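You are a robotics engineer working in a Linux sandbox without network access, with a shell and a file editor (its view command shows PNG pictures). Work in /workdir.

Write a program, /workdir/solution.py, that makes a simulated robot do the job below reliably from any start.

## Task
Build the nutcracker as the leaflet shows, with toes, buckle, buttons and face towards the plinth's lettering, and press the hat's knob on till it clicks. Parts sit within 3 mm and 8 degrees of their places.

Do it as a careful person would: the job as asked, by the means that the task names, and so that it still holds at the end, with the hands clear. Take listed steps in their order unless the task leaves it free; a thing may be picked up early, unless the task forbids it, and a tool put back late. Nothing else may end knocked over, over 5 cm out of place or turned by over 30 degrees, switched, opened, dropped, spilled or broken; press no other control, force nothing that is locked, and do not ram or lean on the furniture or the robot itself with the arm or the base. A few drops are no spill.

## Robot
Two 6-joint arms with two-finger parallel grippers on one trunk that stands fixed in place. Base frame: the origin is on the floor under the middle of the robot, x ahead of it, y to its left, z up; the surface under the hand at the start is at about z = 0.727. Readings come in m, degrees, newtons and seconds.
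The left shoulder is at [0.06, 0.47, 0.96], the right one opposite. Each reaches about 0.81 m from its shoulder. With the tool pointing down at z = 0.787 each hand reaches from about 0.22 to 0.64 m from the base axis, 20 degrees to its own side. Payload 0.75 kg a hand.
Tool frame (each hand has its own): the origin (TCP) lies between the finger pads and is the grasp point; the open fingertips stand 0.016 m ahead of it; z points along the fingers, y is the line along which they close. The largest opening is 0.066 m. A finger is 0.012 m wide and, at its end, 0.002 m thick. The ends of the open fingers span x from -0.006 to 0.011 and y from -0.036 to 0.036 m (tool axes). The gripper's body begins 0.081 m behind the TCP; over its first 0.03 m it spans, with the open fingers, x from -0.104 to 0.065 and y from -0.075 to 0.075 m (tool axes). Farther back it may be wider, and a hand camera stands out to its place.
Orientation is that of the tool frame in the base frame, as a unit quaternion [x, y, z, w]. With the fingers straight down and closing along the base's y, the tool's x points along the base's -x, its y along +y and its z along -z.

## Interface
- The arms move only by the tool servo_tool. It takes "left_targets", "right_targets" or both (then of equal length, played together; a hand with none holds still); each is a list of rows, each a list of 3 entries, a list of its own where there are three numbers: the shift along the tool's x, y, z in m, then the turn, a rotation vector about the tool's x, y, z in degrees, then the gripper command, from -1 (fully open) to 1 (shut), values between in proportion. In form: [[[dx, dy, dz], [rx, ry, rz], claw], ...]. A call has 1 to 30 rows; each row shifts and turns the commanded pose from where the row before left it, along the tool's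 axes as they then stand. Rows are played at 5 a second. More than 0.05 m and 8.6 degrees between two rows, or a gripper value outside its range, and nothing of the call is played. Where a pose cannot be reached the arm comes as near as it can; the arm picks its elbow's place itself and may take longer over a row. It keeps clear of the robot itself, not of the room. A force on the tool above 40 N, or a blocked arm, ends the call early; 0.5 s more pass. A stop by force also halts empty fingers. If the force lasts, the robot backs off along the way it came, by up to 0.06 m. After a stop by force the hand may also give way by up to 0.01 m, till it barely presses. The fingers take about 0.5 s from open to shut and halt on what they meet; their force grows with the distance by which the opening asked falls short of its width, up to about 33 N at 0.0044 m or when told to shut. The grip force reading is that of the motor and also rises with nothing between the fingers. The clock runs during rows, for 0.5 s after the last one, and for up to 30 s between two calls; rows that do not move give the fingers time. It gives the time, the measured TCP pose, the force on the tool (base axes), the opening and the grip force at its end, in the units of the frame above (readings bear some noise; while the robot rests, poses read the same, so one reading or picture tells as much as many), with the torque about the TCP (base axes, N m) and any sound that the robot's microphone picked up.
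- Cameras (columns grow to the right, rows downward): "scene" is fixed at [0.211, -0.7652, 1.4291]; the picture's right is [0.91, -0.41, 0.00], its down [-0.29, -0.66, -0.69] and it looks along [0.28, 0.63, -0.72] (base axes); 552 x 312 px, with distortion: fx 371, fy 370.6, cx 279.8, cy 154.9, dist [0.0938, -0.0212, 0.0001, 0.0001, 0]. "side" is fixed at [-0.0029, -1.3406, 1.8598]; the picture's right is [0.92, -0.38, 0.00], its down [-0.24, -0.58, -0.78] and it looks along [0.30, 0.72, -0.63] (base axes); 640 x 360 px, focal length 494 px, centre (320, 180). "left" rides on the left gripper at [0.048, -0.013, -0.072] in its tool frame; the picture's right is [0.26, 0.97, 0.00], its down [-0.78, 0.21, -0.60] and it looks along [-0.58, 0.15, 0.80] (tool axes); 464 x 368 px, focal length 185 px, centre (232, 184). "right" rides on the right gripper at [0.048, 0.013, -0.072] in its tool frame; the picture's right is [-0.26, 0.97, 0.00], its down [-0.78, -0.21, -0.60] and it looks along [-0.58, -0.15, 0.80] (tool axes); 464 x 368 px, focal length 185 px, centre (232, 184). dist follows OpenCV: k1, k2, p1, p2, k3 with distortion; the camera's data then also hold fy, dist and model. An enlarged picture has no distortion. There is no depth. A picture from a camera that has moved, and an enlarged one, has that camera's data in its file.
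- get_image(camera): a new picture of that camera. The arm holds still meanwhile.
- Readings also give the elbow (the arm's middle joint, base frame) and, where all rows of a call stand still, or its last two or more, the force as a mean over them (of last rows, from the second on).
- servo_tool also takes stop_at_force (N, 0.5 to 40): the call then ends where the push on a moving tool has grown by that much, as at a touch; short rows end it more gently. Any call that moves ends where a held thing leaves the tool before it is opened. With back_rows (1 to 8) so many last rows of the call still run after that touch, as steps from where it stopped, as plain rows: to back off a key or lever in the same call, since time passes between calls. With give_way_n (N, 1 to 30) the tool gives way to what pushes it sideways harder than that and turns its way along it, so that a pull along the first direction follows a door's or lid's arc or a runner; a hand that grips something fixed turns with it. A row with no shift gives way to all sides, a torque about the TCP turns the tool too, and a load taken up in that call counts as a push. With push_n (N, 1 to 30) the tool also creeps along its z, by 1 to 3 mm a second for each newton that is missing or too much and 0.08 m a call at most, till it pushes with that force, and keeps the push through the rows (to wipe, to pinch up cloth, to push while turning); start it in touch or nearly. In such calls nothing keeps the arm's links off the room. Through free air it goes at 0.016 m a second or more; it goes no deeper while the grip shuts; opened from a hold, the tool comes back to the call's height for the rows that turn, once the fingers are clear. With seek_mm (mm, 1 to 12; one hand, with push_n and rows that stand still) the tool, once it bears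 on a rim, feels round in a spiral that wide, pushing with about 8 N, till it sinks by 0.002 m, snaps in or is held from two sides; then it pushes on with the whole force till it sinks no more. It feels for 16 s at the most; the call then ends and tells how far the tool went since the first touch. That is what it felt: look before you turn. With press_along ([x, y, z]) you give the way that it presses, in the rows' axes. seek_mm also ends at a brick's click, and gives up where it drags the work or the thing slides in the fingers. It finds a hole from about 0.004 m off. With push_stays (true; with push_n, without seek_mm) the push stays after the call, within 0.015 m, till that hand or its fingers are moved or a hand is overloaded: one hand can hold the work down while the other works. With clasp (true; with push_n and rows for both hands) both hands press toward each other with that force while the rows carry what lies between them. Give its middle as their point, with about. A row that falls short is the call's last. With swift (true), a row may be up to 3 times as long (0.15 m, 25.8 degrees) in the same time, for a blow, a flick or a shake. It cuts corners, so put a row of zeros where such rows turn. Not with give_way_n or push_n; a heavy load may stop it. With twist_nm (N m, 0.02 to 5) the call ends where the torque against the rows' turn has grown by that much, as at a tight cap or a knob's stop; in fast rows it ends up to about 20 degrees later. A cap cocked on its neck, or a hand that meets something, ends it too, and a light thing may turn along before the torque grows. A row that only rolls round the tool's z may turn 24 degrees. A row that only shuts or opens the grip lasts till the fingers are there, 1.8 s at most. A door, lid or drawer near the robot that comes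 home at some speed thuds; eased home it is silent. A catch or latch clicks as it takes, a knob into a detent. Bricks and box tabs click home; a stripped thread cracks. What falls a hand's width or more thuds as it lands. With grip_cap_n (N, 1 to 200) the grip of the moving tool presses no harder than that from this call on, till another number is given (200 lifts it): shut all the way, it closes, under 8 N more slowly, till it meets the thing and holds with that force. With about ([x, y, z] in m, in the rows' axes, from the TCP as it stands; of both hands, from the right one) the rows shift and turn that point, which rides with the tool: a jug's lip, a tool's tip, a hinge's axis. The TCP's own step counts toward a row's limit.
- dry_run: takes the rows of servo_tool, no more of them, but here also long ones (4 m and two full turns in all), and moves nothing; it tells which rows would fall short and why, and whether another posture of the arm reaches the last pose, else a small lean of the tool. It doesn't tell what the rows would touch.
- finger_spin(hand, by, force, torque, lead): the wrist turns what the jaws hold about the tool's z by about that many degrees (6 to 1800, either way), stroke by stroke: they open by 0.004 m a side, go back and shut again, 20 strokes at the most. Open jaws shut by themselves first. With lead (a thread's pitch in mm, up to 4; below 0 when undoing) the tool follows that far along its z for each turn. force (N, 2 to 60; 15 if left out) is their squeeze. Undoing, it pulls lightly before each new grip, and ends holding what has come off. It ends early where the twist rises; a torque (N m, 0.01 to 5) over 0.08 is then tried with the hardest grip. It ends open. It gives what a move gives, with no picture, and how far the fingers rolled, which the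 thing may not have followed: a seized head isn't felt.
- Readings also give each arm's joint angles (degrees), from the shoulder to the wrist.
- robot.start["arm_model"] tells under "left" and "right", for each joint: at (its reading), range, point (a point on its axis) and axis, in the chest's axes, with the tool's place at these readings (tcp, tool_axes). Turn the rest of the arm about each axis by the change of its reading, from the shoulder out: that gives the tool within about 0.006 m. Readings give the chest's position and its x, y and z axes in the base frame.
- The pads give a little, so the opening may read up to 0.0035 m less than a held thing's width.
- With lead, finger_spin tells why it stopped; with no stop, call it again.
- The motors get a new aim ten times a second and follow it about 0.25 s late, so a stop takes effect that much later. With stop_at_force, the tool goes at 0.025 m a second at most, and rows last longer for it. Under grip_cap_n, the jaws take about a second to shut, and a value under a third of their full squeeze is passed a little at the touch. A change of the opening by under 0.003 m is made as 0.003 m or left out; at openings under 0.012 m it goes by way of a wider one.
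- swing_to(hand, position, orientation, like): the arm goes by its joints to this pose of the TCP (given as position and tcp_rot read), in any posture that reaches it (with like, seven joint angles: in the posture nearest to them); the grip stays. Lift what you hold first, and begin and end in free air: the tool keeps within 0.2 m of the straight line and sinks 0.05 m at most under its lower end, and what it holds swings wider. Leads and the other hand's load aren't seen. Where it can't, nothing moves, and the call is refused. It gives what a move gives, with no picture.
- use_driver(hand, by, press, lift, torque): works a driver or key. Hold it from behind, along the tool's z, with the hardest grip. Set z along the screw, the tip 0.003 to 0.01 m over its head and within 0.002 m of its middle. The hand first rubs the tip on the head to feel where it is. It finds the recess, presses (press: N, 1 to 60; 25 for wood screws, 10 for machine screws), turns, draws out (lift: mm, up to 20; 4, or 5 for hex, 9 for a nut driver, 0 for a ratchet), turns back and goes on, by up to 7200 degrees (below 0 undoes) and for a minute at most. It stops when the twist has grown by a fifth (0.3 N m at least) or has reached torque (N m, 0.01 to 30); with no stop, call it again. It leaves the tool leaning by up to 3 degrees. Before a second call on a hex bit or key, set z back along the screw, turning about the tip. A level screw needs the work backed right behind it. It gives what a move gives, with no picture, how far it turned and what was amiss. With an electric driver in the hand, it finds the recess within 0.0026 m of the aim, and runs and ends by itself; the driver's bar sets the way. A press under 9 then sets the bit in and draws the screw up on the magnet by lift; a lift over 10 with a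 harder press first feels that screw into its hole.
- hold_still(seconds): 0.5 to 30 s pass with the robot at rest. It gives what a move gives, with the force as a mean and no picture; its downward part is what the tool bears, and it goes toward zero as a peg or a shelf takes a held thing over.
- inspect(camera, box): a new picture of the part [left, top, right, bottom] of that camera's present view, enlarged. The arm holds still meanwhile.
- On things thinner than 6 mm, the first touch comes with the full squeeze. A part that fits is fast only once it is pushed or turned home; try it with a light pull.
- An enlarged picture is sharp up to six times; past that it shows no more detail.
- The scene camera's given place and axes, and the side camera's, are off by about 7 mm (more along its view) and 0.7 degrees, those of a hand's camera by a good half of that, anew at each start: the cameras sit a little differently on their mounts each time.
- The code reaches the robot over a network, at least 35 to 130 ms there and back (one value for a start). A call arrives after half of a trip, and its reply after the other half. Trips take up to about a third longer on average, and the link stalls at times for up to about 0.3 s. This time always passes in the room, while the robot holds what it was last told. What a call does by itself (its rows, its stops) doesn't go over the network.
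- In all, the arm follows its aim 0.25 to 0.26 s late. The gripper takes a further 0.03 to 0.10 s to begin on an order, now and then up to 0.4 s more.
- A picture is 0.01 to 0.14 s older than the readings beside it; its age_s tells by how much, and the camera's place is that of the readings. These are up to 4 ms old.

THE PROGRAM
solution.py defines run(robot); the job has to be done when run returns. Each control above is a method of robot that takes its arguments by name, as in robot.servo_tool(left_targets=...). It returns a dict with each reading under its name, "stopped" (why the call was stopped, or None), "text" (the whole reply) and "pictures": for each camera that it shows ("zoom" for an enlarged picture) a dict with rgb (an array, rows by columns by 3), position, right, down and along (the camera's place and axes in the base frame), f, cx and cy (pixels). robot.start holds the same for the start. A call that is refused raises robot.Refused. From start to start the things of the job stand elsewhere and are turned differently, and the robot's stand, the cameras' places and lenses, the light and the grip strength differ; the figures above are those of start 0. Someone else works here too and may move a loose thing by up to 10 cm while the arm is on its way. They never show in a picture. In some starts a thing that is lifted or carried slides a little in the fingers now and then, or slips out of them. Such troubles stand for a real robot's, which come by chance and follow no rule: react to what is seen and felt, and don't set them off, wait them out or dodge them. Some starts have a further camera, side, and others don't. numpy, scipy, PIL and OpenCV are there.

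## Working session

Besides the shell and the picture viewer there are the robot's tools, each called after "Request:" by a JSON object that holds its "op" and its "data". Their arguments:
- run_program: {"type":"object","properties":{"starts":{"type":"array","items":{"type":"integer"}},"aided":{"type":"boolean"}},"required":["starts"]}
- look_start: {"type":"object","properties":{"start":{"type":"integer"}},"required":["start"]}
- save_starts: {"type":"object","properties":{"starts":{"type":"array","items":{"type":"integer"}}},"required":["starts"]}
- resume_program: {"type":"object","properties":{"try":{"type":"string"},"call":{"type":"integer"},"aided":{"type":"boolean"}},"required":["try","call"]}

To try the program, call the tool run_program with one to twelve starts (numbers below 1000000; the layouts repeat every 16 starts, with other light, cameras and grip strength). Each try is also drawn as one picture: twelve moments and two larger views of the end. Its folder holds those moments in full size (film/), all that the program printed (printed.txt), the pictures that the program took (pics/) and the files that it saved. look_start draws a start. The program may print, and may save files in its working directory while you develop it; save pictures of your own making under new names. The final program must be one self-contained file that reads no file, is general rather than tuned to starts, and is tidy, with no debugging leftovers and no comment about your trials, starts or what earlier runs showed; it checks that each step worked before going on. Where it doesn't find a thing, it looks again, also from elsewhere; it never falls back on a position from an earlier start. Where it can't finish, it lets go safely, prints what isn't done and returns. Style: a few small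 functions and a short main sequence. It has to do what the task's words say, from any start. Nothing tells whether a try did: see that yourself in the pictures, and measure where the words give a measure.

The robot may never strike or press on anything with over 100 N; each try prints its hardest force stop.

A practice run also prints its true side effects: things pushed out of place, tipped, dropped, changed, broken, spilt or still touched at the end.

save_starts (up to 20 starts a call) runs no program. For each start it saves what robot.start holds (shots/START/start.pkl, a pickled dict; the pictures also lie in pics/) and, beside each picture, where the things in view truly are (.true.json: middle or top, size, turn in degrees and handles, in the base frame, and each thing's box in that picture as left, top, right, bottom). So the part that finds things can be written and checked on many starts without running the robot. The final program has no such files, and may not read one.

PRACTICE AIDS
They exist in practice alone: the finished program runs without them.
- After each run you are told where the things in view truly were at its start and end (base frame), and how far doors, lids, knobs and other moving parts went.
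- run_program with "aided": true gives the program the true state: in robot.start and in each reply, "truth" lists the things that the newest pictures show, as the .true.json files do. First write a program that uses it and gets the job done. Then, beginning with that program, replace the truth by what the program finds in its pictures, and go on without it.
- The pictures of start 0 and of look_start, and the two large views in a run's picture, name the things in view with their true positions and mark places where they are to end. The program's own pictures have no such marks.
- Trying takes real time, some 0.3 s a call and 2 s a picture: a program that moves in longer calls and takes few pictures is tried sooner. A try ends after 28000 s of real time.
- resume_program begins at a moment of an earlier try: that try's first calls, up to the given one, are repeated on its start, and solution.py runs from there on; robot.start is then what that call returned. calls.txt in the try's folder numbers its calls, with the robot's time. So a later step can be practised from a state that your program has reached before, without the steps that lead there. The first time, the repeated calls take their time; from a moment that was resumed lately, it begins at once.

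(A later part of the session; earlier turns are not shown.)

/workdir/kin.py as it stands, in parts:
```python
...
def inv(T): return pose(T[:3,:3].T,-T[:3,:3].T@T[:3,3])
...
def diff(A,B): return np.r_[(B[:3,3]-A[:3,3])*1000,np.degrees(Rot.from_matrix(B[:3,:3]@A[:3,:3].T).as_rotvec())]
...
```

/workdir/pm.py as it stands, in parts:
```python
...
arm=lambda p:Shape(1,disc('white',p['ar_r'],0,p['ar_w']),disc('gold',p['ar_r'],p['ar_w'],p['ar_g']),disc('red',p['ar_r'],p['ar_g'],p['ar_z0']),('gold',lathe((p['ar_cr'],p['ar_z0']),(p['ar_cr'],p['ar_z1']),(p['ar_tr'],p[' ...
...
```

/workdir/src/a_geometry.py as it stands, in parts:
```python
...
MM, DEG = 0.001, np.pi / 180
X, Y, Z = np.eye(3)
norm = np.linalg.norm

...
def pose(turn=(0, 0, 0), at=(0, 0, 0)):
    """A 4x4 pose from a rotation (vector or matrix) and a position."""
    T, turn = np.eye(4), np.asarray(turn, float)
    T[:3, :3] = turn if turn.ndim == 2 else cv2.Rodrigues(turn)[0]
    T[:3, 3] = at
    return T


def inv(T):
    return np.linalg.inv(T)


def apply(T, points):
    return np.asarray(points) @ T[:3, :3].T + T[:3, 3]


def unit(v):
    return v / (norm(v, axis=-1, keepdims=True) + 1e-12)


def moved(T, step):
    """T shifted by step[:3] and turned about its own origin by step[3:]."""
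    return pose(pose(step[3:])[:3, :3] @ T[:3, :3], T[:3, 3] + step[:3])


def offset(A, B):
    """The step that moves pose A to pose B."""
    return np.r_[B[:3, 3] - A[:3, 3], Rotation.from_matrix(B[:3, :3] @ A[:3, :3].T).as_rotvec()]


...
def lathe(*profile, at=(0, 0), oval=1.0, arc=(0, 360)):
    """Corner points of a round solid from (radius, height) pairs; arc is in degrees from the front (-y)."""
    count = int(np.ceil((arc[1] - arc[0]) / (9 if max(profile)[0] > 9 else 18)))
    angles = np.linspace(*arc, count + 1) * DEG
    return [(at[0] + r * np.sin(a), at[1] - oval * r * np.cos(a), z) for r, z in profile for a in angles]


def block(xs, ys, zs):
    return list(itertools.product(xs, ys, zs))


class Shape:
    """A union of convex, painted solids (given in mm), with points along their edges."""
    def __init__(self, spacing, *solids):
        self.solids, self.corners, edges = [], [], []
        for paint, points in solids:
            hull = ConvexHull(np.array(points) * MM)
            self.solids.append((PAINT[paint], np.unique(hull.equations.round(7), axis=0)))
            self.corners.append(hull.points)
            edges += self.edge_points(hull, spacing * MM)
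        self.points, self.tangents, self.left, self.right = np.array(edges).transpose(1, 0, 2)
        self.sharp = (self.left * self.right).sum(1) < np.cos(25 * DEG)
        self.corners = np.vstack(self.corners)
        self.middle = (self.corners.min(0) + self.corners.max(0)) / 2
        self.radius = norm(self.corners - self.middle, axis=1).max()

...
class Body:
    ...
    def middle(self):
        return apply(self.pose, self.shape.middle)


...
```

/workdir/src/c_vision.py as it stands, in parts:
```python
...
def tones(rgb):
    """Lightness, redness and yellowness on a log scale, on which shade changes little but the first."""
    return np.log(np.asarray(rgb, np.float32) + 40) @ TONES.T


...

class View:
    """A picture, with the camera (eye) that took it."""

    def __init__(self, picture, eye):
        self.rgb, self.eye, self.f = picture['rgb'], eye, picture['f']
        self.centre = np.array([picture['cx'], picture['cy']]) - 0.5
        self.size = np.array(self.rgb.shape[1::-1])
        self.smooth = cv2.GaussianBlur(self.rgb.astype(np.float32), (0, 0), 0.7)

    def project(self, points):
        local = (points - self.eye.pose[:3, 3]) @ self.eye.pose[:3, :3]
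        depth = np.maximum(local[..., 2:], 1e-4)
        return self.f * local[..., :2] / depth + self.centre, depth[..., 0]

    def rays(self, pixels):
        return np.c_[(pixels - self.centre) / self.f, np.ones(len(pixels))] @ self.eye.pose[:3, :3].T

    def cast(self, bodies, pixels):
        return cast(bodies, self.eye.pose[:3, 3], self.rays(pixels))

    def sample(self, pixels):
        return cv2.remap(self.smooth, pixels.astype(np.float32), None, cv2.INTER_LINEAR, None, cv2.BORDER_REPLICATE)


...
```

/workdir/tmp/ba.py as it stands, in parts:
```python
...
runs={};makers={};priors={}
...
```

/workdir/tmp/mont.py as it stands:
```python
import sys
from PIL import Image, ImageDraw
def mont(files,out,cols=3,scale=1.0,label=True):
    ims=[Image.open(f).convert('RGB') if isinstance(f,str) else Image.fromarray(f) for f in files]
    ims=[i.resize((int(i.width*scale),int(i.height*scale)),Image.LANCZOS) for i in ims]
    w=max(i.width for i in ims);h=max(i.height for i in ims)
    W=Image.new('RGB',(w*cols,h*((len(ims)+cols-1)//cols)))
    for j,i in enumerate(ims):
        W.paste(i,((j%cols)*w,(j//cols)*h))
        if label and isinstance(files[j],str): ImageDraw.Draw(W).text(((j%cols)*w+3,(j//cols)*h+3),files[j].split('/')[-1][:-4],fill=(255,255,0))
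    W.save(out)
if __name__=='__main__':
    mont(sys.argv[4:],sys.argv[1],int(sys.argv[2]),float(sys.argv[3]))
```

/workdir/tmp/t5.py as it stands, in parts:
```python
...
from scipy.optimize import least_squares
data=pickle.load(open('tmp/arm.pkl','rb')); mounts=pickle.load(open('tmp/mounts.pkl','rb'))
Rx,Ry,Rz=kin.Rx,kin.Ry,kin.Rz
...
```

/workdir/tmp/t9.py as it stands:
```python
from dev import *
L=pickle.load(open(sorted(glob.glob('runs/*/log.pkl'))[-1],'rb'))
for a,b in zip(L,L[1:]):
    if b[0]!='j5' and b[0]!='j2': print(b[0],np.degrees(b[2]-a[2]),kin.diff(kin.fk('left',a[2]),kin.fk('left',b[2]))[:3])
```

```bash
cd /workdir && ./py tmp/t9.py | sed 's/  */ /g'
```

```text
zero [0. 0. 0. 0. 0. 0.] [0. 0. 0.]
zero [0. 0. 0. 0. 0. 0.] [0. 0. 0.]
zero [0. 0. 0. 0. 0. 0.] [0. 0. 0.]
zero [0. 0. 0. 0. 0. 0.] [0. 0. 0.]
zero [0. 0. 0. 0. 0. 0.] [0. 0. 0.]
zero [0. 0. 0. 0. 0. 0.] [0. 0. 0.]
zero [0. 0. 0. 0. 0. 0.] [0. 0. 0.]
zero [0. 0. 0. 0. 0. 0.] [0. 0. 0.]
zero [0. 0. 0. 0. 0. 0.] [0. 0. 0.]
zero [0. 0. 0. 0. 0. 0.] [0. 0. 0.]
zero [0. 0. 0. 0. 0. 0.] [0. 0. 0.]
zero [0. 0. 0. 0. 0. 0.] [0. 0. 0.]
tiny [ 0. 0. 0.02 0. -0.02 -0. ] [ 0. -0. -0.1]
tiny [0. 0. 0. 0. 0. 0.] [0. 0. 0.]
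tiny [0. 0. 0. 0. 0. 0.] [0. 0. 0.]
tiny [0. 0. 0. 0. 0. 0.] [0. 0. 0.]
tiny [0. 0. 0. 0. 0. 0.] [0. 0. 0.]
tiny [0. 0. 0. 0. 0. 0.] [0. 0. 0.]
tiny [0. 0. 0. 0. 0. 0.] [0. 0. 0.]
tiny [0. 0. 0. 0. 0. 0.] [0. 0. 0.]
tiny [0. 0. 0. 0. 0. 0.] [0. 0. 0.]
tiny [0. 0. 0. 0. 0. 0.] [0. 0. 0.]
tiny [0. 0. 0. 0. 0. 0.] [0. 0. 0.]
tiny [0. 0. 0. 0. 0. 0.] [0. 0. 0.]
j0 [0. 0. 0. 0. 0. 0.] [0. 0. 0.]
j0 [0. 0. 0. 0. 0. 0.] [0. 0. 0.]
j0 [-0.07 0.02 0.07 0.11 0.01 -0.11] [ 0.1 0.4 -0.6]
j0 [ 0.01 -0.01 0.06 -0.04 -0.12 -0.22] [ 0.1 -0.1 -0.2]
j0 [ 0.09 -0.05 0.07 0. -0.04 -0.05] [-0.8 -0.4 0.1]
j0 [ 0.02 0.02 0.29 0.12 -0.2 -0.17] [-0.6 0. -1.7]
j0 [ 0.16 0.03 -0.09 -0.05 0.04 0.07] [-1. -1. 0.2]
j0 [ 0.15 -0.05 0.09 0.04 -0.13 0.13] [-1.2 -1. 0.1]
j0 [ 0.08 0.01 -0.04 -0.03 0.01 0.1 ] [-0.5 -0.5 0.1]
j0 [ 0.09 -0.04 0.09 -0.03 -0.06 0.09] [-0.7 -0.3 -0.1]
j0 [0. 0. 0. 0. 0. 0.] [0. 0. 0.]
j0 [0. 0. 0. 0. 0. 0.] [0. 0. 0.]
j0 [-0.04 0.01 -0.01 0.02 0.01 -0.05] [0.3 0.2 0. ]
j0 [-0.05 -0.01 0.03 0.02 -0.01 -0.06] [ 0.3 0.3 -0.1]
j0 [-0.07 0.02 -0.03 0.03 0.02 -0.07] [0.5 0.3 0. ]
j0 [-0.09 -0. -0.03 0.03 0.05 -0.09] [0.6 0.5 0.2]
j0 [-0.14 0.11 -0.21 -0.05 0.19 -0.1 ] [ 1.3 0.7 -0. ]
j0 [-0.1 -0.08 0.15 -0.05 -0.16 0. ] [ 0.9 0.8 -0.1]
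j0 [0. 0. 0. 0. 0. 0.] [0. 0. 0.]
j0 [-0.12 0.15 -0.06 -0.08 0.39 0.3 ] [ 0.4 1.5 -1.5]
j0 [-0.07 0.04 -0.07 0.1 0.13 -0.08] [ 0.2 0.3 -0. ]
j0 [-0.2 0.05 -0.06 0.04 0.05 -0.07] [ 1.5 1. -0.1]
j0 [-0.08 -0.02 0.04 0.01 -0.01 0.03] [ 0.5 0.5 -0. ]
j0 [-0.13 0.02 -0.08 0.06 0.1 -0.24] [0.8 0.6 0.3]
j1 [0. 0. 0. 0. 0. 0.] [0. 0. 0.]
j1 [ 0. 0. 0.02 0. -0.02 -0. ] [-0. 0. -0.1]
j1 [ 0.01 -0.03 0.11 0.08 -0.57 -0.09] [ 0.8 -1.2 0.3]
j1 [ 0.02 0.09 0.07 -0.09 -0.08 0.03] [ 0.1 0. -1.2]
j1 [-0.03 -0.01 0.21 0.1 -0.28 0.02] [ 0.1 -0.1 -0.9]
j1 [ 0.1 0.67 -0.14 -0.16 0.43 0.29] [-0.8 0.1 -6.1]
j1 [-0.01 -0.01 0.04 0.01 -0.03 -0.01] [ 0. 0.1 -0.1]
j1 [-0.09 0.13 -0.08 0.21 -0.01 -0.16] [ 0.5 -0.2 -0.6]
j1 [-0.01 0.27 0.06 0.09 -0.07 -0.07] [-0. -0.2 -2.8]
j1 [ 0.06 0.16 -0.03 -0.11 -0.06 0.07] [ 0.1 -0.4 -1.3]
j1 [0. 0. 0. 0. 0. 0.] [0. 0. 0.]
j1 [ 0. -0.03 0.07 0. -0.04 -0.01] [-0.1 0.1 -0.1]
j1 [-0.06 0.05 -0.22 0.14 0.51 -0.04] [-0.5 0.6 0.4]
j1 [ 0.02 -0.01 -0.04 0.01 -0.11 0.01] [ 0.2 -0.5 0.5]
j1 [-0.03 0.03 -0.03 0.01 0. -0.04] [ 0.3 0.1 -0.1]
j1 [-0.05 -0.02 0.04 0.1 0.08 -0.07] [-0.1 0.4 -0.1]
j1 [ 0.06 0.03 -0.08 -0.1 -0.05 0.09] [ 0.1 -0.5 0.2]
j1 [0. 0. 0. 0. 0. 0.] [0. 0. 0.]
j1 [0. 0. 0. 0. 0. 0.] [0. 0. 0.]
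j1 [-0.03 -0.03 0.04 -0.05 -0.08 -0.14] [0.4 0.2 0.1]
j1 [ 0.01 -0.11 0.14 -0.1 -0.13 0.13] [0.1 0.3 0.3]
j1 [-0.02 -0.04 0.02 0. 0.02 -0.01] [0. 0.2 0.2]
j1 [ 0.01 -0.36 0.02 0.09 0.11 0.03] [-0.7 0.2 3.3]
j1 [ 0.01 -0.1 -0.18 0.01 0.1 0.02] [ 0.1 -0.3 2. ]
j4 [0. 0. 0. 0. 0. 0.] [0. 0. 0.]
j4 [0. 0. 0. 0. 0. 0.] [0. 0. 0.]
j4 [0. 0. 0. 0. 0. 0.] [0. 0. 0.]
j4 [0. 0. 0. 0. 0. 0.] [0. 0. 0.]
j4 [0. 0. 0. 0. 0. 0.] [0. 0. 0.]
j4 [ 0.01 0.09 -0.17 -0.04 0.25 0.07] [-0.1 0.1 -0.1]
j4 [0. 0. 0. 0. 0. 0.] [0. 0. 0.]
j4 [0. 0. 0. 0. 0. 0.] [0. 0. 0.]
j4 [ 0. -0. -0.02 -0. 0.02 0. ] [ 0. -0. 0.1]
j4 [ 0. 0. 0.02 0. -0.02 -0. ] [-0. 0. -0.1]
j4 [ 0. -0. -0.02 -0. 0.02 0. ] [ 0. -0. 0.1]
j4 [0. 0. 0. 0. 0. 0.] [0. 0. 0.]
j4 [0. 0. 0. 0. 0. 0.] [0. 0. 0.]
j4 [0. 0. 0. 0. 0. 0.] [0. 0. 0.]
j4 [ 0.01 -0.15 0.21 -0.02 -0.07 0.11] [-0.4 0.5 0.2]
j4 [ 0.01 0.04 -0.16 -0.01 0.12 0.03] [ 0.1 -0.2 0.5]
j4 [0. 0. 0. 0. 0. 0.] [0. 0. 0.]
j4 [-0.02 0.04 -0.05 0.16 -0.39 -0.11] [ 0.8 -1.3 0.5]
j4 [ 0. -0. -0.02 -0. 0.02 0. ] [0. 0. 0.1]
j4 [ 0.01 0.02 -0.03 -0. 0.01 0.01] [ 0. -0.1 0. ]
j4 [0. 0. 0. 0. 0. 0.] [0. 0. 0.]
j4 [-0.01 0.01 -0. -0.07 -0.09 -0. ] [ 0.5 -0. -0. ]
j4 [0. 0. 0. 0. 0. 0.] [0. 0. 0.]
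j4 [ 0. -0.03 0.08 0. -0.05 -0.01] [-0.1 0.1 -0.2]
```

```bash
cd /workdir && cat > tmp/t9.py <<'E'
from dev import *
data=pickle.load(open('tmp/arm.pkl','rb'))
for k,L in data.items():
    Xs=[inv(d['T'])@d['read'] for d in L]; D=np.array([kin.diff(Xs[0],x) for x in Xs]); m=moved(Xs[0],np.median(D,0)*np.repeat([MM,DEG],3))
    print(k,D.std(0),np.abs(D-np.median(D,0)).max(0),m[:3,3]*1000,Rotation.from_matrix(m[:3,:3]).as_euler('ZXZ',degrees=True))
    print('   ',np.degrees([d['q']-d['qj'] for d in L if d['q'] is not None and d['q'][2]>.6]).std(0))
E
./py tmp/t9.py
cat > tmp/t8.py <<'E'
import sys; sys.path.insert(0,'/workdir/tmp'); sys.argv=sys.argv[:1]
from ba import *
ims=[]
for st,(B,shots,table,pl,bo) in runs.items():
    for eye in shots[:2]:
        v=eye.views[0]; im=v.rgb.copy()
        for z,col in ((bo.pose[2,3],(0,255,0)),(0.82,(255,255,0))):
            for x in (0.1,0.15,0.2):
                p,d=v.project(np.array([[x,y,z] for y in np.arange(-.7,.71,.05)]))
                for k in p[d>.1]: cv2.circle(im,tuple(k.astype(int).tolist()),1,col,-1)
        ims.append(im)
mont(ims,'tmp/a.png',2,1)
E
./py tmp/t8.py
```

```text
(0, 'left') [0.15 0.19 0.17 0.05 0.05 0.04] [0.38 0.53 0.47 0.13 0.13 0.09] [ 49.03 -12.51 -72.89] [-104.76   36.59  179.97]
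    [0.03 0.06 0.1  0.08 0.08 0.09]
(0, 'right') [0.2  0.17 0.19 0.05 0.05 0.04] [0.53 0.46 0.55 0.11 0.14 0.1 ] [ 48.63  13.37 -71.69] [ -75.12   36.61 -179.99]
    [0.04 0.05 0.07 0.07 0.07 0.07]
(9, 'left') [0.17 0.2  0.16 0.07 0.05 0.04] [0.36 0.55 0.48 0.2  0.15 0.14] [ 49.03 -12.54 -72.84] [-104.77   36.69  179.94]
    [0.04 0.06 0.09 0.05 0.09 0.06]
(9, 'right') [0.15 0.18 0.18 0.06 0.05 0.06] [0.3  0.52 0.38 0.13 0.17 0.16] [ 48.66  13.36 -71.67] [-75.17  36.71 179.98]
    [0.04 0.05 0.08 0.07 0.08 0.09]
(14, 'left') [0.17 0.16 0.13 0.06 0.05 0.04] [0.34 0.33 0.4  0.15 0.11 0.13] [ 49.08 -12.59 -72.86] [-104.84   36.68  180.  ]
    [0.05 0.05 0.08 0.07 0.08 0.1 ]
(14, 'right') [0.17 0.15 0.16 0.04 0.05 0.05] [0.45 0.36 0.41 0.1  0.15 0.09] [ 48.68  13.42 -71.71] [ -75.2    36.67 -179.98]
    [0.03 0.06 0.11 0.09 0.1  0.1 ]
```

View /workdir/tmp/a.png

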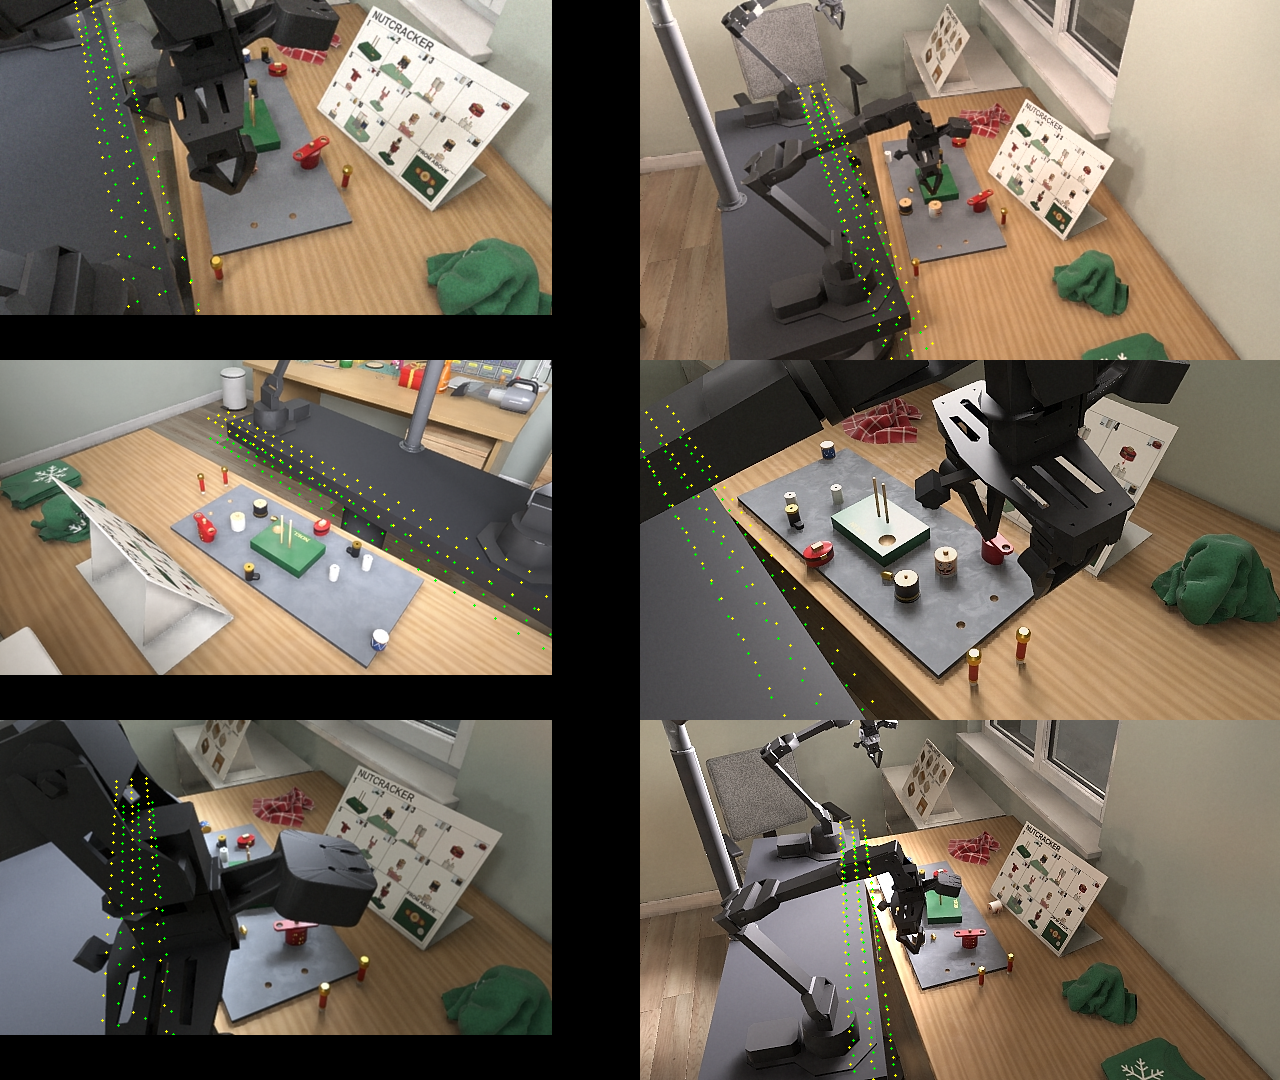

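```bash
cd /workdir && cat > tmp/t8.py <<'E'
import sys; sys.path.insert(0,'/workdir/tmp'); sys.argv=sys.argv[:1]
from ba import *
xs=np.arange(0.12,0.23,0.002); zs=np.arange(0.74,0.87,0.002); tot=0
for st,(B,shots,table,pl,bo) in runs.items():
    acc=np.zeros((len(xs),len(zs)))
    for eye in shots:
        v=eye.views[0]; g=tones(v.smooth)[...,0]; G=np.minimum(np.hypot(cv2.Sobel(g,-1,1,0),cv2.Sobel(g,-1,0,1)),0.4)
        W=np.stack(np.meshgrid(xs,np.arange(-.4,.4,.01),zs,indexing='ij'),-1); p,d=v.project(W)
        acc+=(cv2.remap(G,np.clip(p,-9,2000).reshape(len(xs),-1,2).astype(np.float32),None,1).reshape(d.shape)*(d>.05)).sum(1)*(1 if 'r' in eye.e else 5)
    tot=tot+acc
a=tot-cv2.GaussianBlur(tot,(0,0),6)
for k in range(4):
    i,j=np.unravel_index(a.argmax(),a.shape); print(xs[i],zs[j],a[i,j]); a[max(i-3,0):i+4,max(j-3,0):j+4]=0
E
./py tmp/t8.py
```

```text
0.17600000000000005 0.77 470.0302866230975
0.17600000000000005 0.8340000000000001 438.18003726381664
0.18600000000000005 0.78 328.15094225643134
0.17800000000000005 0.8260000000000001 200.6096560755576
```

```bash
cd /workdir
python3 - <<'E'
s=open('src/a_geometry.py').read()
s=s.replace('''def inv(T):
    return np.linalg.inv(T)
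''','''def spin(axis, angles):
    """The poses that turn about an axis by each of the angles."""
    K, angles = np.pad(np.cross(np.eye(3), axis), (0, 1)), np.asarray(angles, float)[..., None, None]
    return np.eye(4) + np.sin(angles) * K + (1 - np.cos(angles)) * (K @ K)
''').replace("norm = np.linalg.norm","norm, inv = np.linalg.norm, np.linalg.inv")
s=s.replace('''        self.middle = (self.corners.min(0) + self.corners.max(0)) / 2
''','''        self.half = np.ptp(self.corners, axis=0) / 2
        self.middle = self.corners.min(0) + self.half
''')
s+='''

def clearance(balls, bodies, enough=30 * MM):
    """How far each set of balls (..., ball, [x, y, z, radius]) stays from the bodies, up to enough."""
    flat = balls.reshape(-1, 4).astype(np.float32)
    gaps = np.full(len(flat), enough)
    for body in bodies:
        to_local = inv(body.pose @ pose(at=body.shape.middle)).astype(np.float32)
        local = to_local[:3, :3] @ flat[:, :3].T + to_local[:3, 3:]
        near = np.flatnonzero((np.abs(local) - body.shape.half[:, None]).max(0) < flat[:, 3] + gaps)
        points = np.vstack([local[:, near] + body.shape.middle[:, None], np.ones(len(near))]).astype(np.float32)
        for _, planes in body.shape.solids if len(near) else []:
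            gaps[near] = np.minimum(gaps[near], (planes.astype(np.float32) @ points).max(0) - flat[near, 3])
    return gaps.reshape(balls.shape[:-1]).min(-1)
'''
open('src/a_geometry.py','w').write(s)
E
cat > src/b_parts.py <<'E'


# ---------------------------------------------------------------- the kit (mm; every front faces -y)

def disc(paint, radius, low, high, **more):
    return paint, lathe((radius, low), (radius, high), **more)


def peg(radius, low, high, at=(0, 0)):
    return 'wood', lathe((radius, low), (radius, high - 1.2), (radius - 1, high), at=at)


def slab(paint, xs, ys, zs, spacing=1000):
    return Shape(spacing, (paint, block(xs, ys, zs)))


SIDES = (-1, 1)
BOARD = slab('grey', (-330, 330), (-150, 150), (-12, 0), 5)
PLINTH = Shape(2, ('green', block((-85, 85), (-59.9, 59.9), (0, 29.7))), disc('wood', 17.1, 20, 29.72, at=(55, -25)),
               *[peg(3, 29.7, 125, (14 * s, 10)) for s in SIDES])
SHAPES = dict(
    boot=Shape(1, disc('black', 11.8, 0, 37), disc('gold', 12.5, 36, 41.8), disc('hole', 3.1, -0.02, 41.82),
               ('black', [p for y in (0, -18.8) for p in lathe((8, 0), (8, 9), (7.7, 10.3), (7.1, 11.2), (6.2, 11.8),
                                                               (5, 12.1), at=(0, y))])),
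    leg=Shape(1, ('white', lathe((10.8, 0), (11.6, 0.9), (11.6, 39), (10.8, 39.9))), disc('hole', 3.1, -0.02, 39.92)),
    skirt=Shape(1, ('red', lathe((29, 0), (29, 23.4), (25, 24.1), oval=0.72)), disc('black', 29.1, 14.5, 23.4, oval=0.72),
                ('gold', block((-6, 6), (-22.3, -15), (14.2, 22.7))), ('wood', block((-9.9, 9.9), (-5.9, 5.9), (24.1, 34.5)))),
    chest=Shape(1, disc('red', 25.8, 0, 47, oval=0.77), peg(5, 54.7, 67),
                ('red', block((-52, 52), (-6.4, 6.4), (47, 54.7)) + block((-45.6, 45.6), (-12.8, 12.8), (47, 54.7))),
                *[disc('gold', 26.5, z - 0.8, z + 0.8, oval=0.77, arc=(-28, 28)) for z in (10, 23, 36)],
                *[disc('wood', 8.7, 48, 54.72, at=(39 * s, 0)) for s in SIDES],
                *[disc('none', 7.7, 46.98, 54.74, at=(39 * s, 0)) for s in SIDES]),
    arm=Shape(1, disc('white', 7.4, 0, 11.7), disc('gold', 7.4, 11.7, 16.6), disc('red', 7.4, 16.6, 62),
              ('gold', lathe((11, 62), (11, 74), (7, 78)))),
    head=Shape(1, disc('white', 21, 0.6, 40.6), disc('wood', 20.7, 0, 41.2), peg(5, 41.2, 51.7), disc('hole', 5.2, -0.04, 5),
               disc('skin', 21.1, 8.5, 40.6, arc=(-63, 63)),
               ('skin', [(x, -z, y + 23.3) for x, y, z in lathe((3, 20), (1.7, 27.4))]),
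               *[disc('black', 21.2, 16.3, 19.6, arc=sorted((5 * s, 32 * s))) for s in SIDES],
               *[disc('blue', 21.2, 28.3, 32.3, arc=sorted((18.5 * s, 28.5 * s))) for s in SIDES]),
    hat=Shape(1, ('black', lathe((22, 1), (22, 38.7), (20.1, 40.8))), disc('black', 23.9, 0, 3.4),
              disc('gold', 22.2, 6.9, 12.1), disc('wood', 20.1, 30, 40.82), peg(3, 40.8, 48.8)),
    knob=Shape(0.8, ('gold', lathe((7, 0), (7.9, 1), (7.9, 13.5), (6.5, 17), (2, 23))), disc('hole', 3.4, -0.02, 5)),
    drum=Shape(1, disc('gold', 16, 0, 3.7), disc('blue', 15.7, 2, 33), disc('gold', 16, 30.7, 34.7),
               disc('white', 15.8, 33, 35)))

# Where each kind is gripped: the height on its axis, and its half widths there along x and y.
WAISTS = dict(boot=(32, 11.8, 11.8), leg=(28, 11.6, 11.6), skirt=(16, 29, 21.5), chest=(34, 25.8, 20), arm=(68, 11, 11),
              head=(28, 21, 21), hat=(26, 22, 22), knob=(9, 8, 8), drum=(25, 16, 16))
KEYED = ('boot', 'skirt', 'chest', 'head')

# The leaflet's steps: the part, what it goes on, its seat there, and how far it slides down to that seat.
STEPS = [('boot', 'plinth', (-14, 10, 30), 95), ('boot', 'plinth', (14, 10, 30), 95),
         ('leg', 'plinth', (-14, 10, 72), 53), ('leg', 'plinth', (14, 10, 72), 53),
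         ('skirt', 'plinth', (0, 10, 112), 13), ('chest', 'skirt', (0, 0, 25), 10),
         ('arm', 'chest', (-39, 0, -7), 62), ('arm', 'chest', (39, 0, -7), 62),
         ('head', 'chest', (0, 0, 55), 12), ('hat', 'head', (0, 0, 42), 10), ('knob', 'hat', (0, 0, 41), 8),
         ('drum', 'plinth', (55, -25, 26), 4)]
E
cat > tmp/t8.py <<'E'
import sys; sys.path.insert(0,'/workdir/tmp'); sys.argv=sys.argv[:1]
from ba import *
c=[]
for st,(B,shots,table,pl,bo) in runs.items():
    for eye in shots:
        for v in eye.views[1:]:
            px,d=v.project(apply(pl.pose,np.array([55,-25,30])*MM)); r=25*MM*v.f/d
            if (px>r).all() and (px<v.size-r).all(): c.append((r*(1.3-unit(eye.pose[:3,3]-pl.middle)[2]),st,v,px,r,pl))
c.sort(key=lambda x:-x[0]); ims=[]
for _,st,v,px,r,pl in c[:16:4]:
    k=170/r; im=cv2.warpAffine(v.rgb,np.array([[k,0,170-k*px[0]],[0,k,170-k*px[1]]]),(340,340),flags=cv2.INTER_CUBIC)
    for z,col in ((30,(255,0,0)),(25,(0,255,255)),(20,(0,0,255))):
        for p in v.project(apply(pl.pose,np.array(lathe((17.1,z),at=(55,-25)))*MM))[0]: cv2.circle(im,tuple(((p-px)*k+170).astype(int).tolist()),1,col,-1)
    ims.append(im)
mont(ims,'tmp/a.png',4,1)
E
./py tmp/t8.py
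```

```text
(no output)
```

View /workdir/tmp/a.png

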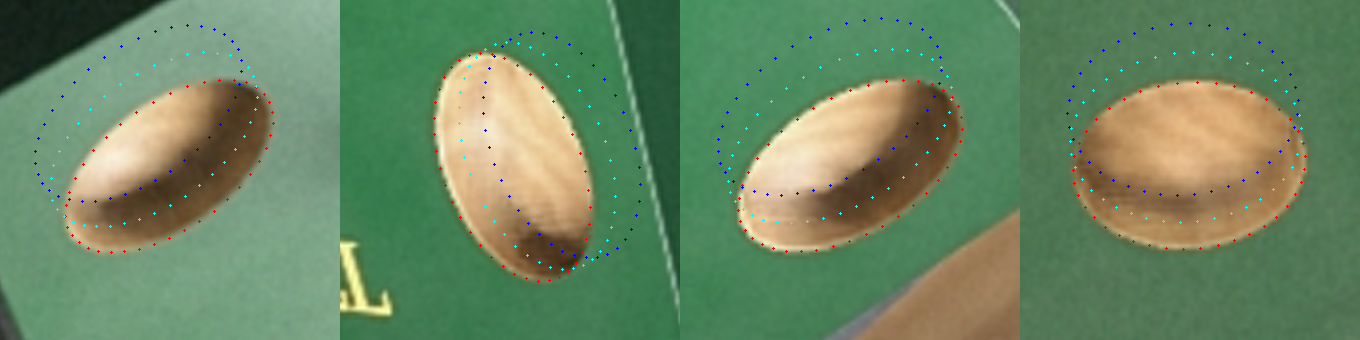

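```bash
cd /workdir && ls src && sed -i "s/(55, -25, 26), 4)/(55, -25, 20), 10)/; s/drum=(25, 16, 16)/drum=(26, 16, 16)/" src/b_parts.py && tail -5 src/b_parts.py && grep -n "def \|^class " src/a_geometry.py && ./py -c "
import pickle
s=pickle.load(open('shots/3/start.pkl','rb')); print(s['arm_model']['left']['at'], s['left_joint angles'],[k for k in s])"
```

```text
a_geometry.py
b_parts.py
c_vision.py
         ('leg', 'plinth', (-14, 10, 72), 53), ('leg', 'plinth', (14, 10, 72), 53),
         ('skirt', 'plinth', (0, 10, 112), 13), ('chest', 'skirt', (0, 0, 25), 10),
         ('arm', 'chest', (-39, 0, -7), 62), ('arm', 'chest', (39, 0, -7), 62),
         ('head', 'chest', (0, 0, 55), 12), ('hat', 'head', (0, 0, 42), 10), ('knob', 'hat', (0, 0, 41), 8),
         ('drum', 'plinth', (55, -25, 20), 10)]
15:def pose(turn=(0, 0, 0), at=(0, 0, 0)):
23:def spin(axis, angles):
29:def apply(T, points):
33:def unit(v):
37:def moved(T, step):
42:def offset(A, B):
47:def spread(*sigmas):
60:def lathe(*profile, at=(0, 0), oval=1.0, arc=(0, 360)):
67:def block(xs, ys, zs):
71:class Shape:
74:    def __init__(self, spacing, *solids):
89:    def edge_points(hull, spacing):
100:class Body:
103:    def __init__(self, shape, T, name=''):
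107:    def middle(self):
111:def cast(bodies, origin, rays):
133:def clearance(balls, bodies, enough=30 * MM):
[56.36, 38.38, 0.0, 41.16, 0.01, 101.52, 55.97] [56.4, 38.4, 0.0, 41.2, 0.0, 101.5, 56.0] ['stopped', 'text', 'time', 'left_position', 'left_tcp_rot', 'left_wrist_force', 'left_torque', 'left_grip_width', 'left_grasp_force', 'left_joint angles', 'left_elbow', 'right_position', 'right_tcp_rot', 'right_wrist_force', 'right_torque', 'right_grip_width', 'right_grasp_force', 'right_joint angles', 'right_elbow', 'chest position', 'chest axes', 'pictures', 'arm_model']
```

```bash
cd /workdir && cat > src/d_arm.py <<'E'


# ---------------------------------------------------------------- the arms

UPPER_ARM, FOREARM, HAND = np.array([0.05955, 0, 0.3]), 0.3, 0.1997
LOW, HIGH = np.array([[-60, -100, 24, -170, 12, -170], [150, 66, 172, 170, 121, 170]]) * DEG
OPEN = 66 * MM


class Trouble(Exception):
    """A step did not go as planned."""


class Arm:
    """One arm with its camera. Its joints are the motors' readings plus offsets that calibrate() finds."""

    def __init__(self, robot, side):
        self.robot, self.side, self.reading = robot, side, robot.start
        self.sign = 1 if side == 'left' else -1
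        self.shoulder = np.array([0.06, 0.47 * self.sign, 0.96])
        self.aim = np.delete(robot.start['arm_model'][side]['at'], 2) * DEG
        self.lags = np.array([[-0.12, -1.3, -0.3, -0.25, -0.45, -0.3], [0.12, 0.3, 0.6, 0.25, 0.05, 0.3]]) * DEG
        self.offsets, self.opening, self.held = np.zeros(6), OPEN, None
        self.mount = inv(self.pose) @ camera_pose(robot.start['pictures'][side])

    def links(self, joints):
        """Poses of the forearm and the tool at the joint angles (..., 6)."""
        q, up, ahead = np.moveaxis(joints, -1, 0), -self.sign * Z, -self.sign * X
        elbow = pose(at=self.shoulder) @ spin(up, q[0]) @ spin(Y, q[1]) @ pose(at=UPPER_ARM) @ spin(Y, q[2] - np.pi / 2)
        wrist = elbow @ pose(at=FOREARM * X) @ spin(ahead, q[3]) @ spin(Y, q[4]) @ spin(ahead, q[5])
        return elbow, wrist @ pose(Y * np.pi / 2, HAND * X)

    def forward(self, joints):
        return self.links(joints)[1]

    def inverse(self, T):
        """Joint angles for tool poses (..., 4, 4); out of reach, the elbow comes out straight."""
        x, y, z = np.moveaxis(T[..., :3, 3] - HAND * T[..., :3, 2] - self.shoulder, -1, 0)
        upper, crook, out = norm(UPPER_ARM), np.arctan2(UPPER_ARM[0], UPPER_ARM[2]), np.hypot(x, y)
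        bend = np.arccos(np.clip((out ** 2 + z ** 2 - upper ** 2 - FOREARM ** 2) / (2 * upper * FOREARM), -1, 1))
        lean = np.arctan2(out, z) - np.arctan2(FOREARM * np.sin(bend), upper + FOREARM * np.cos(bend))
        M = spin(Y, np.pi / 2 - lean - bend) @ spin(Z, -np.arctan2(y, x)) @ T @ spin(Y, -np.pi / 2)
        return np.stack([-self.sign * np.arctan2(y, x), lean - crook, bend + crook,
                         -self.sign * np.arctan2(M[..., 1, 0], -M[..., 2, 0]), np.arccos(np.clip(M[..., 0, 0], -1, 1)),
                         -self.sign * np.arctan2(M[..., 0, 1], M[..., 0, 2])], -1)

    def read(self, name):
        return np.array(self.reading[f'{self.side}_{name}'])

    @property
    def joints(self):
        return self.inverse(pose(Rotation.from_quat(self.read('tcp_rot')).as_matrix(), self.read('position'))) + self.offsets

    @property
    def pose(self):
        return self.forward(self.joints)

    def play(self, aims, **options):
        """Command the motors through a list of joint angles, a row each."""
        poses = self.forward(np.vstack([self.aim, aims]))
        claw = float(np.clip(1 - 2 * self.opening / OPEN, -1, 1))
        rows = [[step[:3, 3].tolist(), Rotation.from_matrix(step[:3, :3]).as_rotvec(degrees=True).tolist(), claw]
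                for step in inv(poses[:-1]) @ poses[1:]]
        self.reading = self.robot.servo_tool(**{f'{self.side}_targets': rows}, **options)
        self.aim = np.array(aims[-1])
        if self.reading['stopped']:
            self.aim = self.joints - self.offsets
            raise Trouble(f'the {self.side} arm was stopped: {self.reading["stopped"]}')

    def glide(self, aim, pace=1.0, rest=2):
        """Ease the motors to an aim."""
        poses = self.forward(np.linspace(self.aim, aim, 9))
        steps = np.array([offset(A, B) for A, B in zip(poses, poses[1:])]) * 8 * np.pi / 2
        count = int(max(norm(steps[:, :3], axis=1).max() / 0.045, norm(steps[:, 3:], axis=1).max() / (8 * DEG),
                        np.abs(aim - self.aim).max() / (7 * DEG)) / pace) + 1
        if count + rest > 30:
            self.glide((self.aim + aim) / 2, pace, 0)
            return self.glide(aim, pace, rest)
        share = (1 - np.cos(np.pi * np.minimum(np.arange(1, count + rest + 1) / count, 1))) / 2
        self.play(self.aim + share[:, None] * (aim - self.aim))
E
python3 - <<'E'
s=open('src/c_vision.py').read()
s=s.replace('''class View:''','''def camera_pose(picture):
    axes = np.c_[picture['right'], picture['down'], picture['along']]
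    return pose(Rotation.from_matrix(axes).as_matrix(), picture['position'])


class View:''')
open('src/c_vision.py','w').write(s)
E
cat > solution.py <<'E'
import sys; sys.path.insert(0,'/workdir')
from dev import *
def run(robot):
    rng=np.random.default_rng(int(robot.start['left_position'][0]*1e4)); log=[]
    A=[Arm(robot,s) for s in('left','right')]; park=np.radians([-10,-30,100,0,100,0])
    for a in A: a.glide(park)
    for a in A:
      for it in range(4):
        while True:
            T=pose(at=[rng.uniform(.35,.48),a.sign*rng.uniform(0,.12),rng.uniform(.92,1)])@spin(Z,-a.sign*.9+rng.uniform(-1,1))@spin(Y,np.pi-rng.uniform(0,1))@spin(Z,rng.uniform(-1,1)*(it%2))
            q=a.inverse(pose(at=Z*.04)@T)
            if (q>LOW+.1).all() and (q<HIGH).all(): break
        for mode in 'ABC':
            a.glide(q+np.radians(rng.uniform(-6,6,6))-[0,.15,0,0,0,0]); a.glide(q); E=[]; way=np.ones(6,int); J=np.arange(6)
            for h in [30,22,16,12,9,7,5.5,4.5,4,4,4,4,4,4,3,2,1,0,-1,-2]:
                G=pose(at=Z*h*MM)@T; g=a.inverse(G); now=a.joints
                if mode=='A':
                    if E: lag=lag+0.7*(last-now)
                    else: lag=a.aim-now
                    aim=g+lag
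                elif mode=='B':
                    way=np.where(np.abs(g-now)>0.03*DEG,g>now,way).astype(int); aim=g+a.lags[way,J]
                else:
                    Jm=np.array([offset(a.forward(now),a.forward(now+1e-5*e))/1e-5 for e in np.eye(6)]).T
                    W=1/np.array([.3*MM,.3*MM,1*MM,.5*DEG,.5*DEG,.5*DEG]); err=offset(a.pose,G); cost=np.ones(6)/(3*DEG)
                    for k in range(3):
                        d=np.linalg.lstsq(np.vstack([Jm*W[:,None],np.diag(cost)]),np.r_[err*W,np.zeros(6)],rcond=None)[0]
                        if k<2: cost=np.where((d>0)!=way,1/(np.array([1,.1,.3,.3,.15,.3])*DEG),cost)
                    new=np.where(np.abs(d)>np.array([.03,.15,.1,.15,.15,.2])*DEG,d>0,way).astype(int)
                    aim=a.aim+d+(new-way)*np.array([.1,.8,.2,.15,.3,.2])*DEG; way=new
                a.glide(aim,rest=1); last=g
                if mode=='B': a.lags[way,J]+=0.7*(g-a.joints)
                E.append(np.r_[kin.diff(G,a.pose),np.degrees(a.aim-a.joints),np.degrees(a.joints-g)])
            log.append((mode,a.side,q,np.array(E)))
      a.glide(a.aim-[0,.3,0,0,0,0]); a.glide(park)
    pickle.dump(log,open('log.pkl','wb'))
E
```

```text
(no output)
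```

Request:
{"op": "run_program", "data": {"starts": [0,6], "aided": true}}

```text
start 0: the program ran to its end; ended at 604 s after 535 calls; force stops 0; side effects: none; picture: runs/012_start0/film.png
truly, at the start (base frame, m): green plinth middle [0.448, -0.062, 0.801], turned -98.0 degrees; black boot middle [0.615, 0.224, 0.76], turned 9.0 degrees; white leg middle [0.469, 0.086, 0.759], turned -98.0 degrees; black boot middle [0.515, 0.076, 0.76], turned -3.0 degrees; white leg middle [0.333, 0.151, 0.759], turned -113.0 degrees; belted coat skirt middle [0.622, 0.148, 0.756], turned -21.0 degrees; red chest middle [0.542, -0.226, 0.772], turned -164.0 degrees; red arm middle [0.252, -0.418, 0.766], turned -154.0 degrees; red arm middle [0.582, -0.322, 0.766], turned 20.0 degrees; painted head middle [0.396, -0.197, 0.765], turned 39.0 degrees; tall black hat middle [0.308, -0.144, 0.763], turned 136.0 degrees; blue drum middle [0.554, 0.251, 0.757], turned -44.0 degrees; gold hat knob middle [0.355, -0.054, 0.747], turned -75.0 degrees; grey project board middle [0.448, -0.062, 0.733], turned -98.0 degrees
truly, at the end (base frame, m): green plinth middle [0.448, -0.062, 0.801], turned -98.0 degrees; black boot middle [0.615, 0.224, 0.76], turned 9.0 degrees; white leg middle [0.469, 0.086, 0.759], turned -98.0 degrees; black boot middle [0.515, 0.076, 0.76], turned -3.0 degrees; white leg middle [0.333, 0.151, 0.759], turned -113.0 degrees; belted coat skirt middle [0.622, 0.148, 0.756], turned -21.0 degrees; red chest middle [0.542, -0.226, 0.772], turned -164.0 degrees; red arm middle [0.252, -0.418, 0.766], turned -154.0 degrees; red arm middle [0.582, -0.322, 0.766], turned 20.0 degrees; painted head middle [0.396, -0.197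, 0.765], turned 39.0 degrees; tall black hat middle [0.308, -0.144, 0.763], turned 136.0 degrees; blue drum middle [0.554, 0.251, 0.757], turned -44.0 degrees; gold hat knob middle [0.355, -0.054, 0.747], turned -75.0 degrees

start 6: the program ran to its end; ended at 588 s after 534 calls; force stops 0; side effects: none; picture: runs/012_start6/film.png
truly, at the start (base frame, m): green plinth middle [0.433, -0.021, 0.807], turned -93.0 degrees; black boot middle [0.345, -0.159, 0.766], turned 76.0 degrees; white leg middle [0.441, 0.129, 0.765], turned -93.0 degrees; black boot middle [0.626, 0.167, 0.744], turned 80.0 degrees; white leg middle [0.332, 0.213, 0.765], turned -145.0 degrees; belted coat skirt middle [0.526, 0.161, 0.762], turned -103.0 degrees; red chest middle [0.533, -0.195, 0.778], turned -102.0 degrees; red arm middle [0.299, -0.353, 0.772], turned 119.0 degrees; red arm middle [0.344, -0.402, 0.772], turned 24.0 degrees; painted head middle [0.291, 0.021, 0.771], turned -18.0 degrees; tall black hat middle [0.309, -0.089, 0.769], turned 121.0 degrees; blue drum middle [0.566, 0.293, 0.763], turned 98.0 degrees; gold hat knob middle [0.48, -0.198, 0.753], turned -51.0 degrees; grey project board middle [0.433, -0.021, 0.739], turned -93.0 degrees
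truly, at the end (base frame, m): green plinth middle [0.433, -0.021, 0.807], turned -93.0 degrees; black boot middle [0.345, -0.159, 0.766], turned 76.0 degrees; white leg middle [0.441, 0.129, 0.765], turned -93.0 degrees; black boot middle [0.626, 0.167, 0.744], turned 80.0 degrees; white leg middle [0.332, 0.213, 0.765], turned -145.0 degrees; belted coat skirt middle [0.526, 0.161, 0.762], turned -103.0 degrees; red chest middle [0.533, -0.195, 0.778], turned -102.0 degrees; red arm middle [0.299, -0.353, 0.772], turned 119.0 degrees; red arm middle [0.344, -0.402, 0.772], turned 24.0 degrees; painted head middle [0.291, 0.021, 0.771], turned -18.0 degrees; tall black hat middle [0.309, -0.089, 0.769], turned 121.0 degrees; blue drum middle [0.566, 0.293, 0.763], turned 98.0 degrees; gold hat knob middle [0.48, -0.198, 0.753], turned -51.0 degrees
```

```bash
cd /workdir && cat > tmp/t9.py <<'E'
from dev import *
L=sum((pickle.load(open(f,'rb')) for f in sorted(glob.glob('runs/*/log.pkl'))[-2:]),[])
np.set_printoptions(precision=1)
for m in sorted({l[0] for l in L}):
    E=np.array([l[3] for l in L if l[0]==m]); lat=norm(E[...,:2],axis=-1)
    print(m,'med',np.median(lat,0),'\n  max',lat.max(0),'\n  z  ',np.sqrt((E[...,2]**2).mean(0)),'\n  ang',np.median(norm(E[...,3:6],axis=-1),0))
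E
./py tmp/t9.py
```

```text
A med [0.9 1.1 0.9 0.5 0.8 0.8 0.6 0.4 0.5 0.7 0.6 0.5 0.5 0.8 0.8 0.7 1.1 1.2 0.9 0.8] 
  max [2.6 3.3 1.8 1.4 1.5 1.4 1.3 1.3 1.2 1.5 2.1 1.7 1.1 1.5 2.1 1.7 1.8 2.3 2.8 2.3] 
  z   [4.2 2.3 1.  1.6 1.6 1.6 0.8 1.1 1.8 1.4 1.4 1.3 1.4 1.4 1.2 1.  1.6 1.6 1.8 1.8] 
  ang [0.4 0.4 0.3 0.3 0.2 0.3 0.3 0.2 0.2 0.3 0.3 0.2 0.3 0.3 0.3 0.3 0.3 0.4 0.3 0.3]
B med [1.  0.7 0.5 0.6 0.6 0.8 0.6 0.7 0.7 0.5 0.6 0.8 0.7 0.6 0.6 0.9 0.6 0.6 0.6 0.7] 
  max [2.5 1.9 1.1 1.  1.2 1.4 2.7 2.7 2.5 1.5 1.6 1.4 1.5 1.2 1.5 1.2 2.  1.2 1.9 1.3] 
  z   [2.  1.6 1.6 1.  1.8 0.9 1.5 1.7 1.3 0.9 0.8 0.9 0.9 0.8 1.  1.  0.9 1.2 1.1 0.9] 
  ang [0.4 0.2 0.2 0.2 0.2 0.3 0.3 0.3 0.3 0.3 0.2 0.4 0.3 0.2 0.3 0.2 0.3 0.3 0.3 0.3]
C med [1.2 1.  1.  0.9 0.8 0.7 0.6 0.5 0.6 0.7 0.6 0.7 0.6 0.7 0.6 0.5 0.5 0.7 0.8 0.7] 
  max [2.2 2.5 2.4 3.1 3.4 2.4 1.9 1.3 1.4 1.8 1.4 1.4 1.5 1.6 1.6 1.4 1.9 1.5 1.5 2. ] 
  z   [1.3 2.5 2.3 2.5 1.8 2.  1.4 1.1 1.2 1.4 1.4 1.1 1.7 1.1 1.4 1.3 1.4 1.4 1.1 1.3] 
  ang [1.1 1.5 1.6 1.8 1.1 0.8 0.7 0.6 0.5 0.6 0.5 0.5 0.4 0.4 0.3 0.4 0.4 0.4 0.4 0.4]
```

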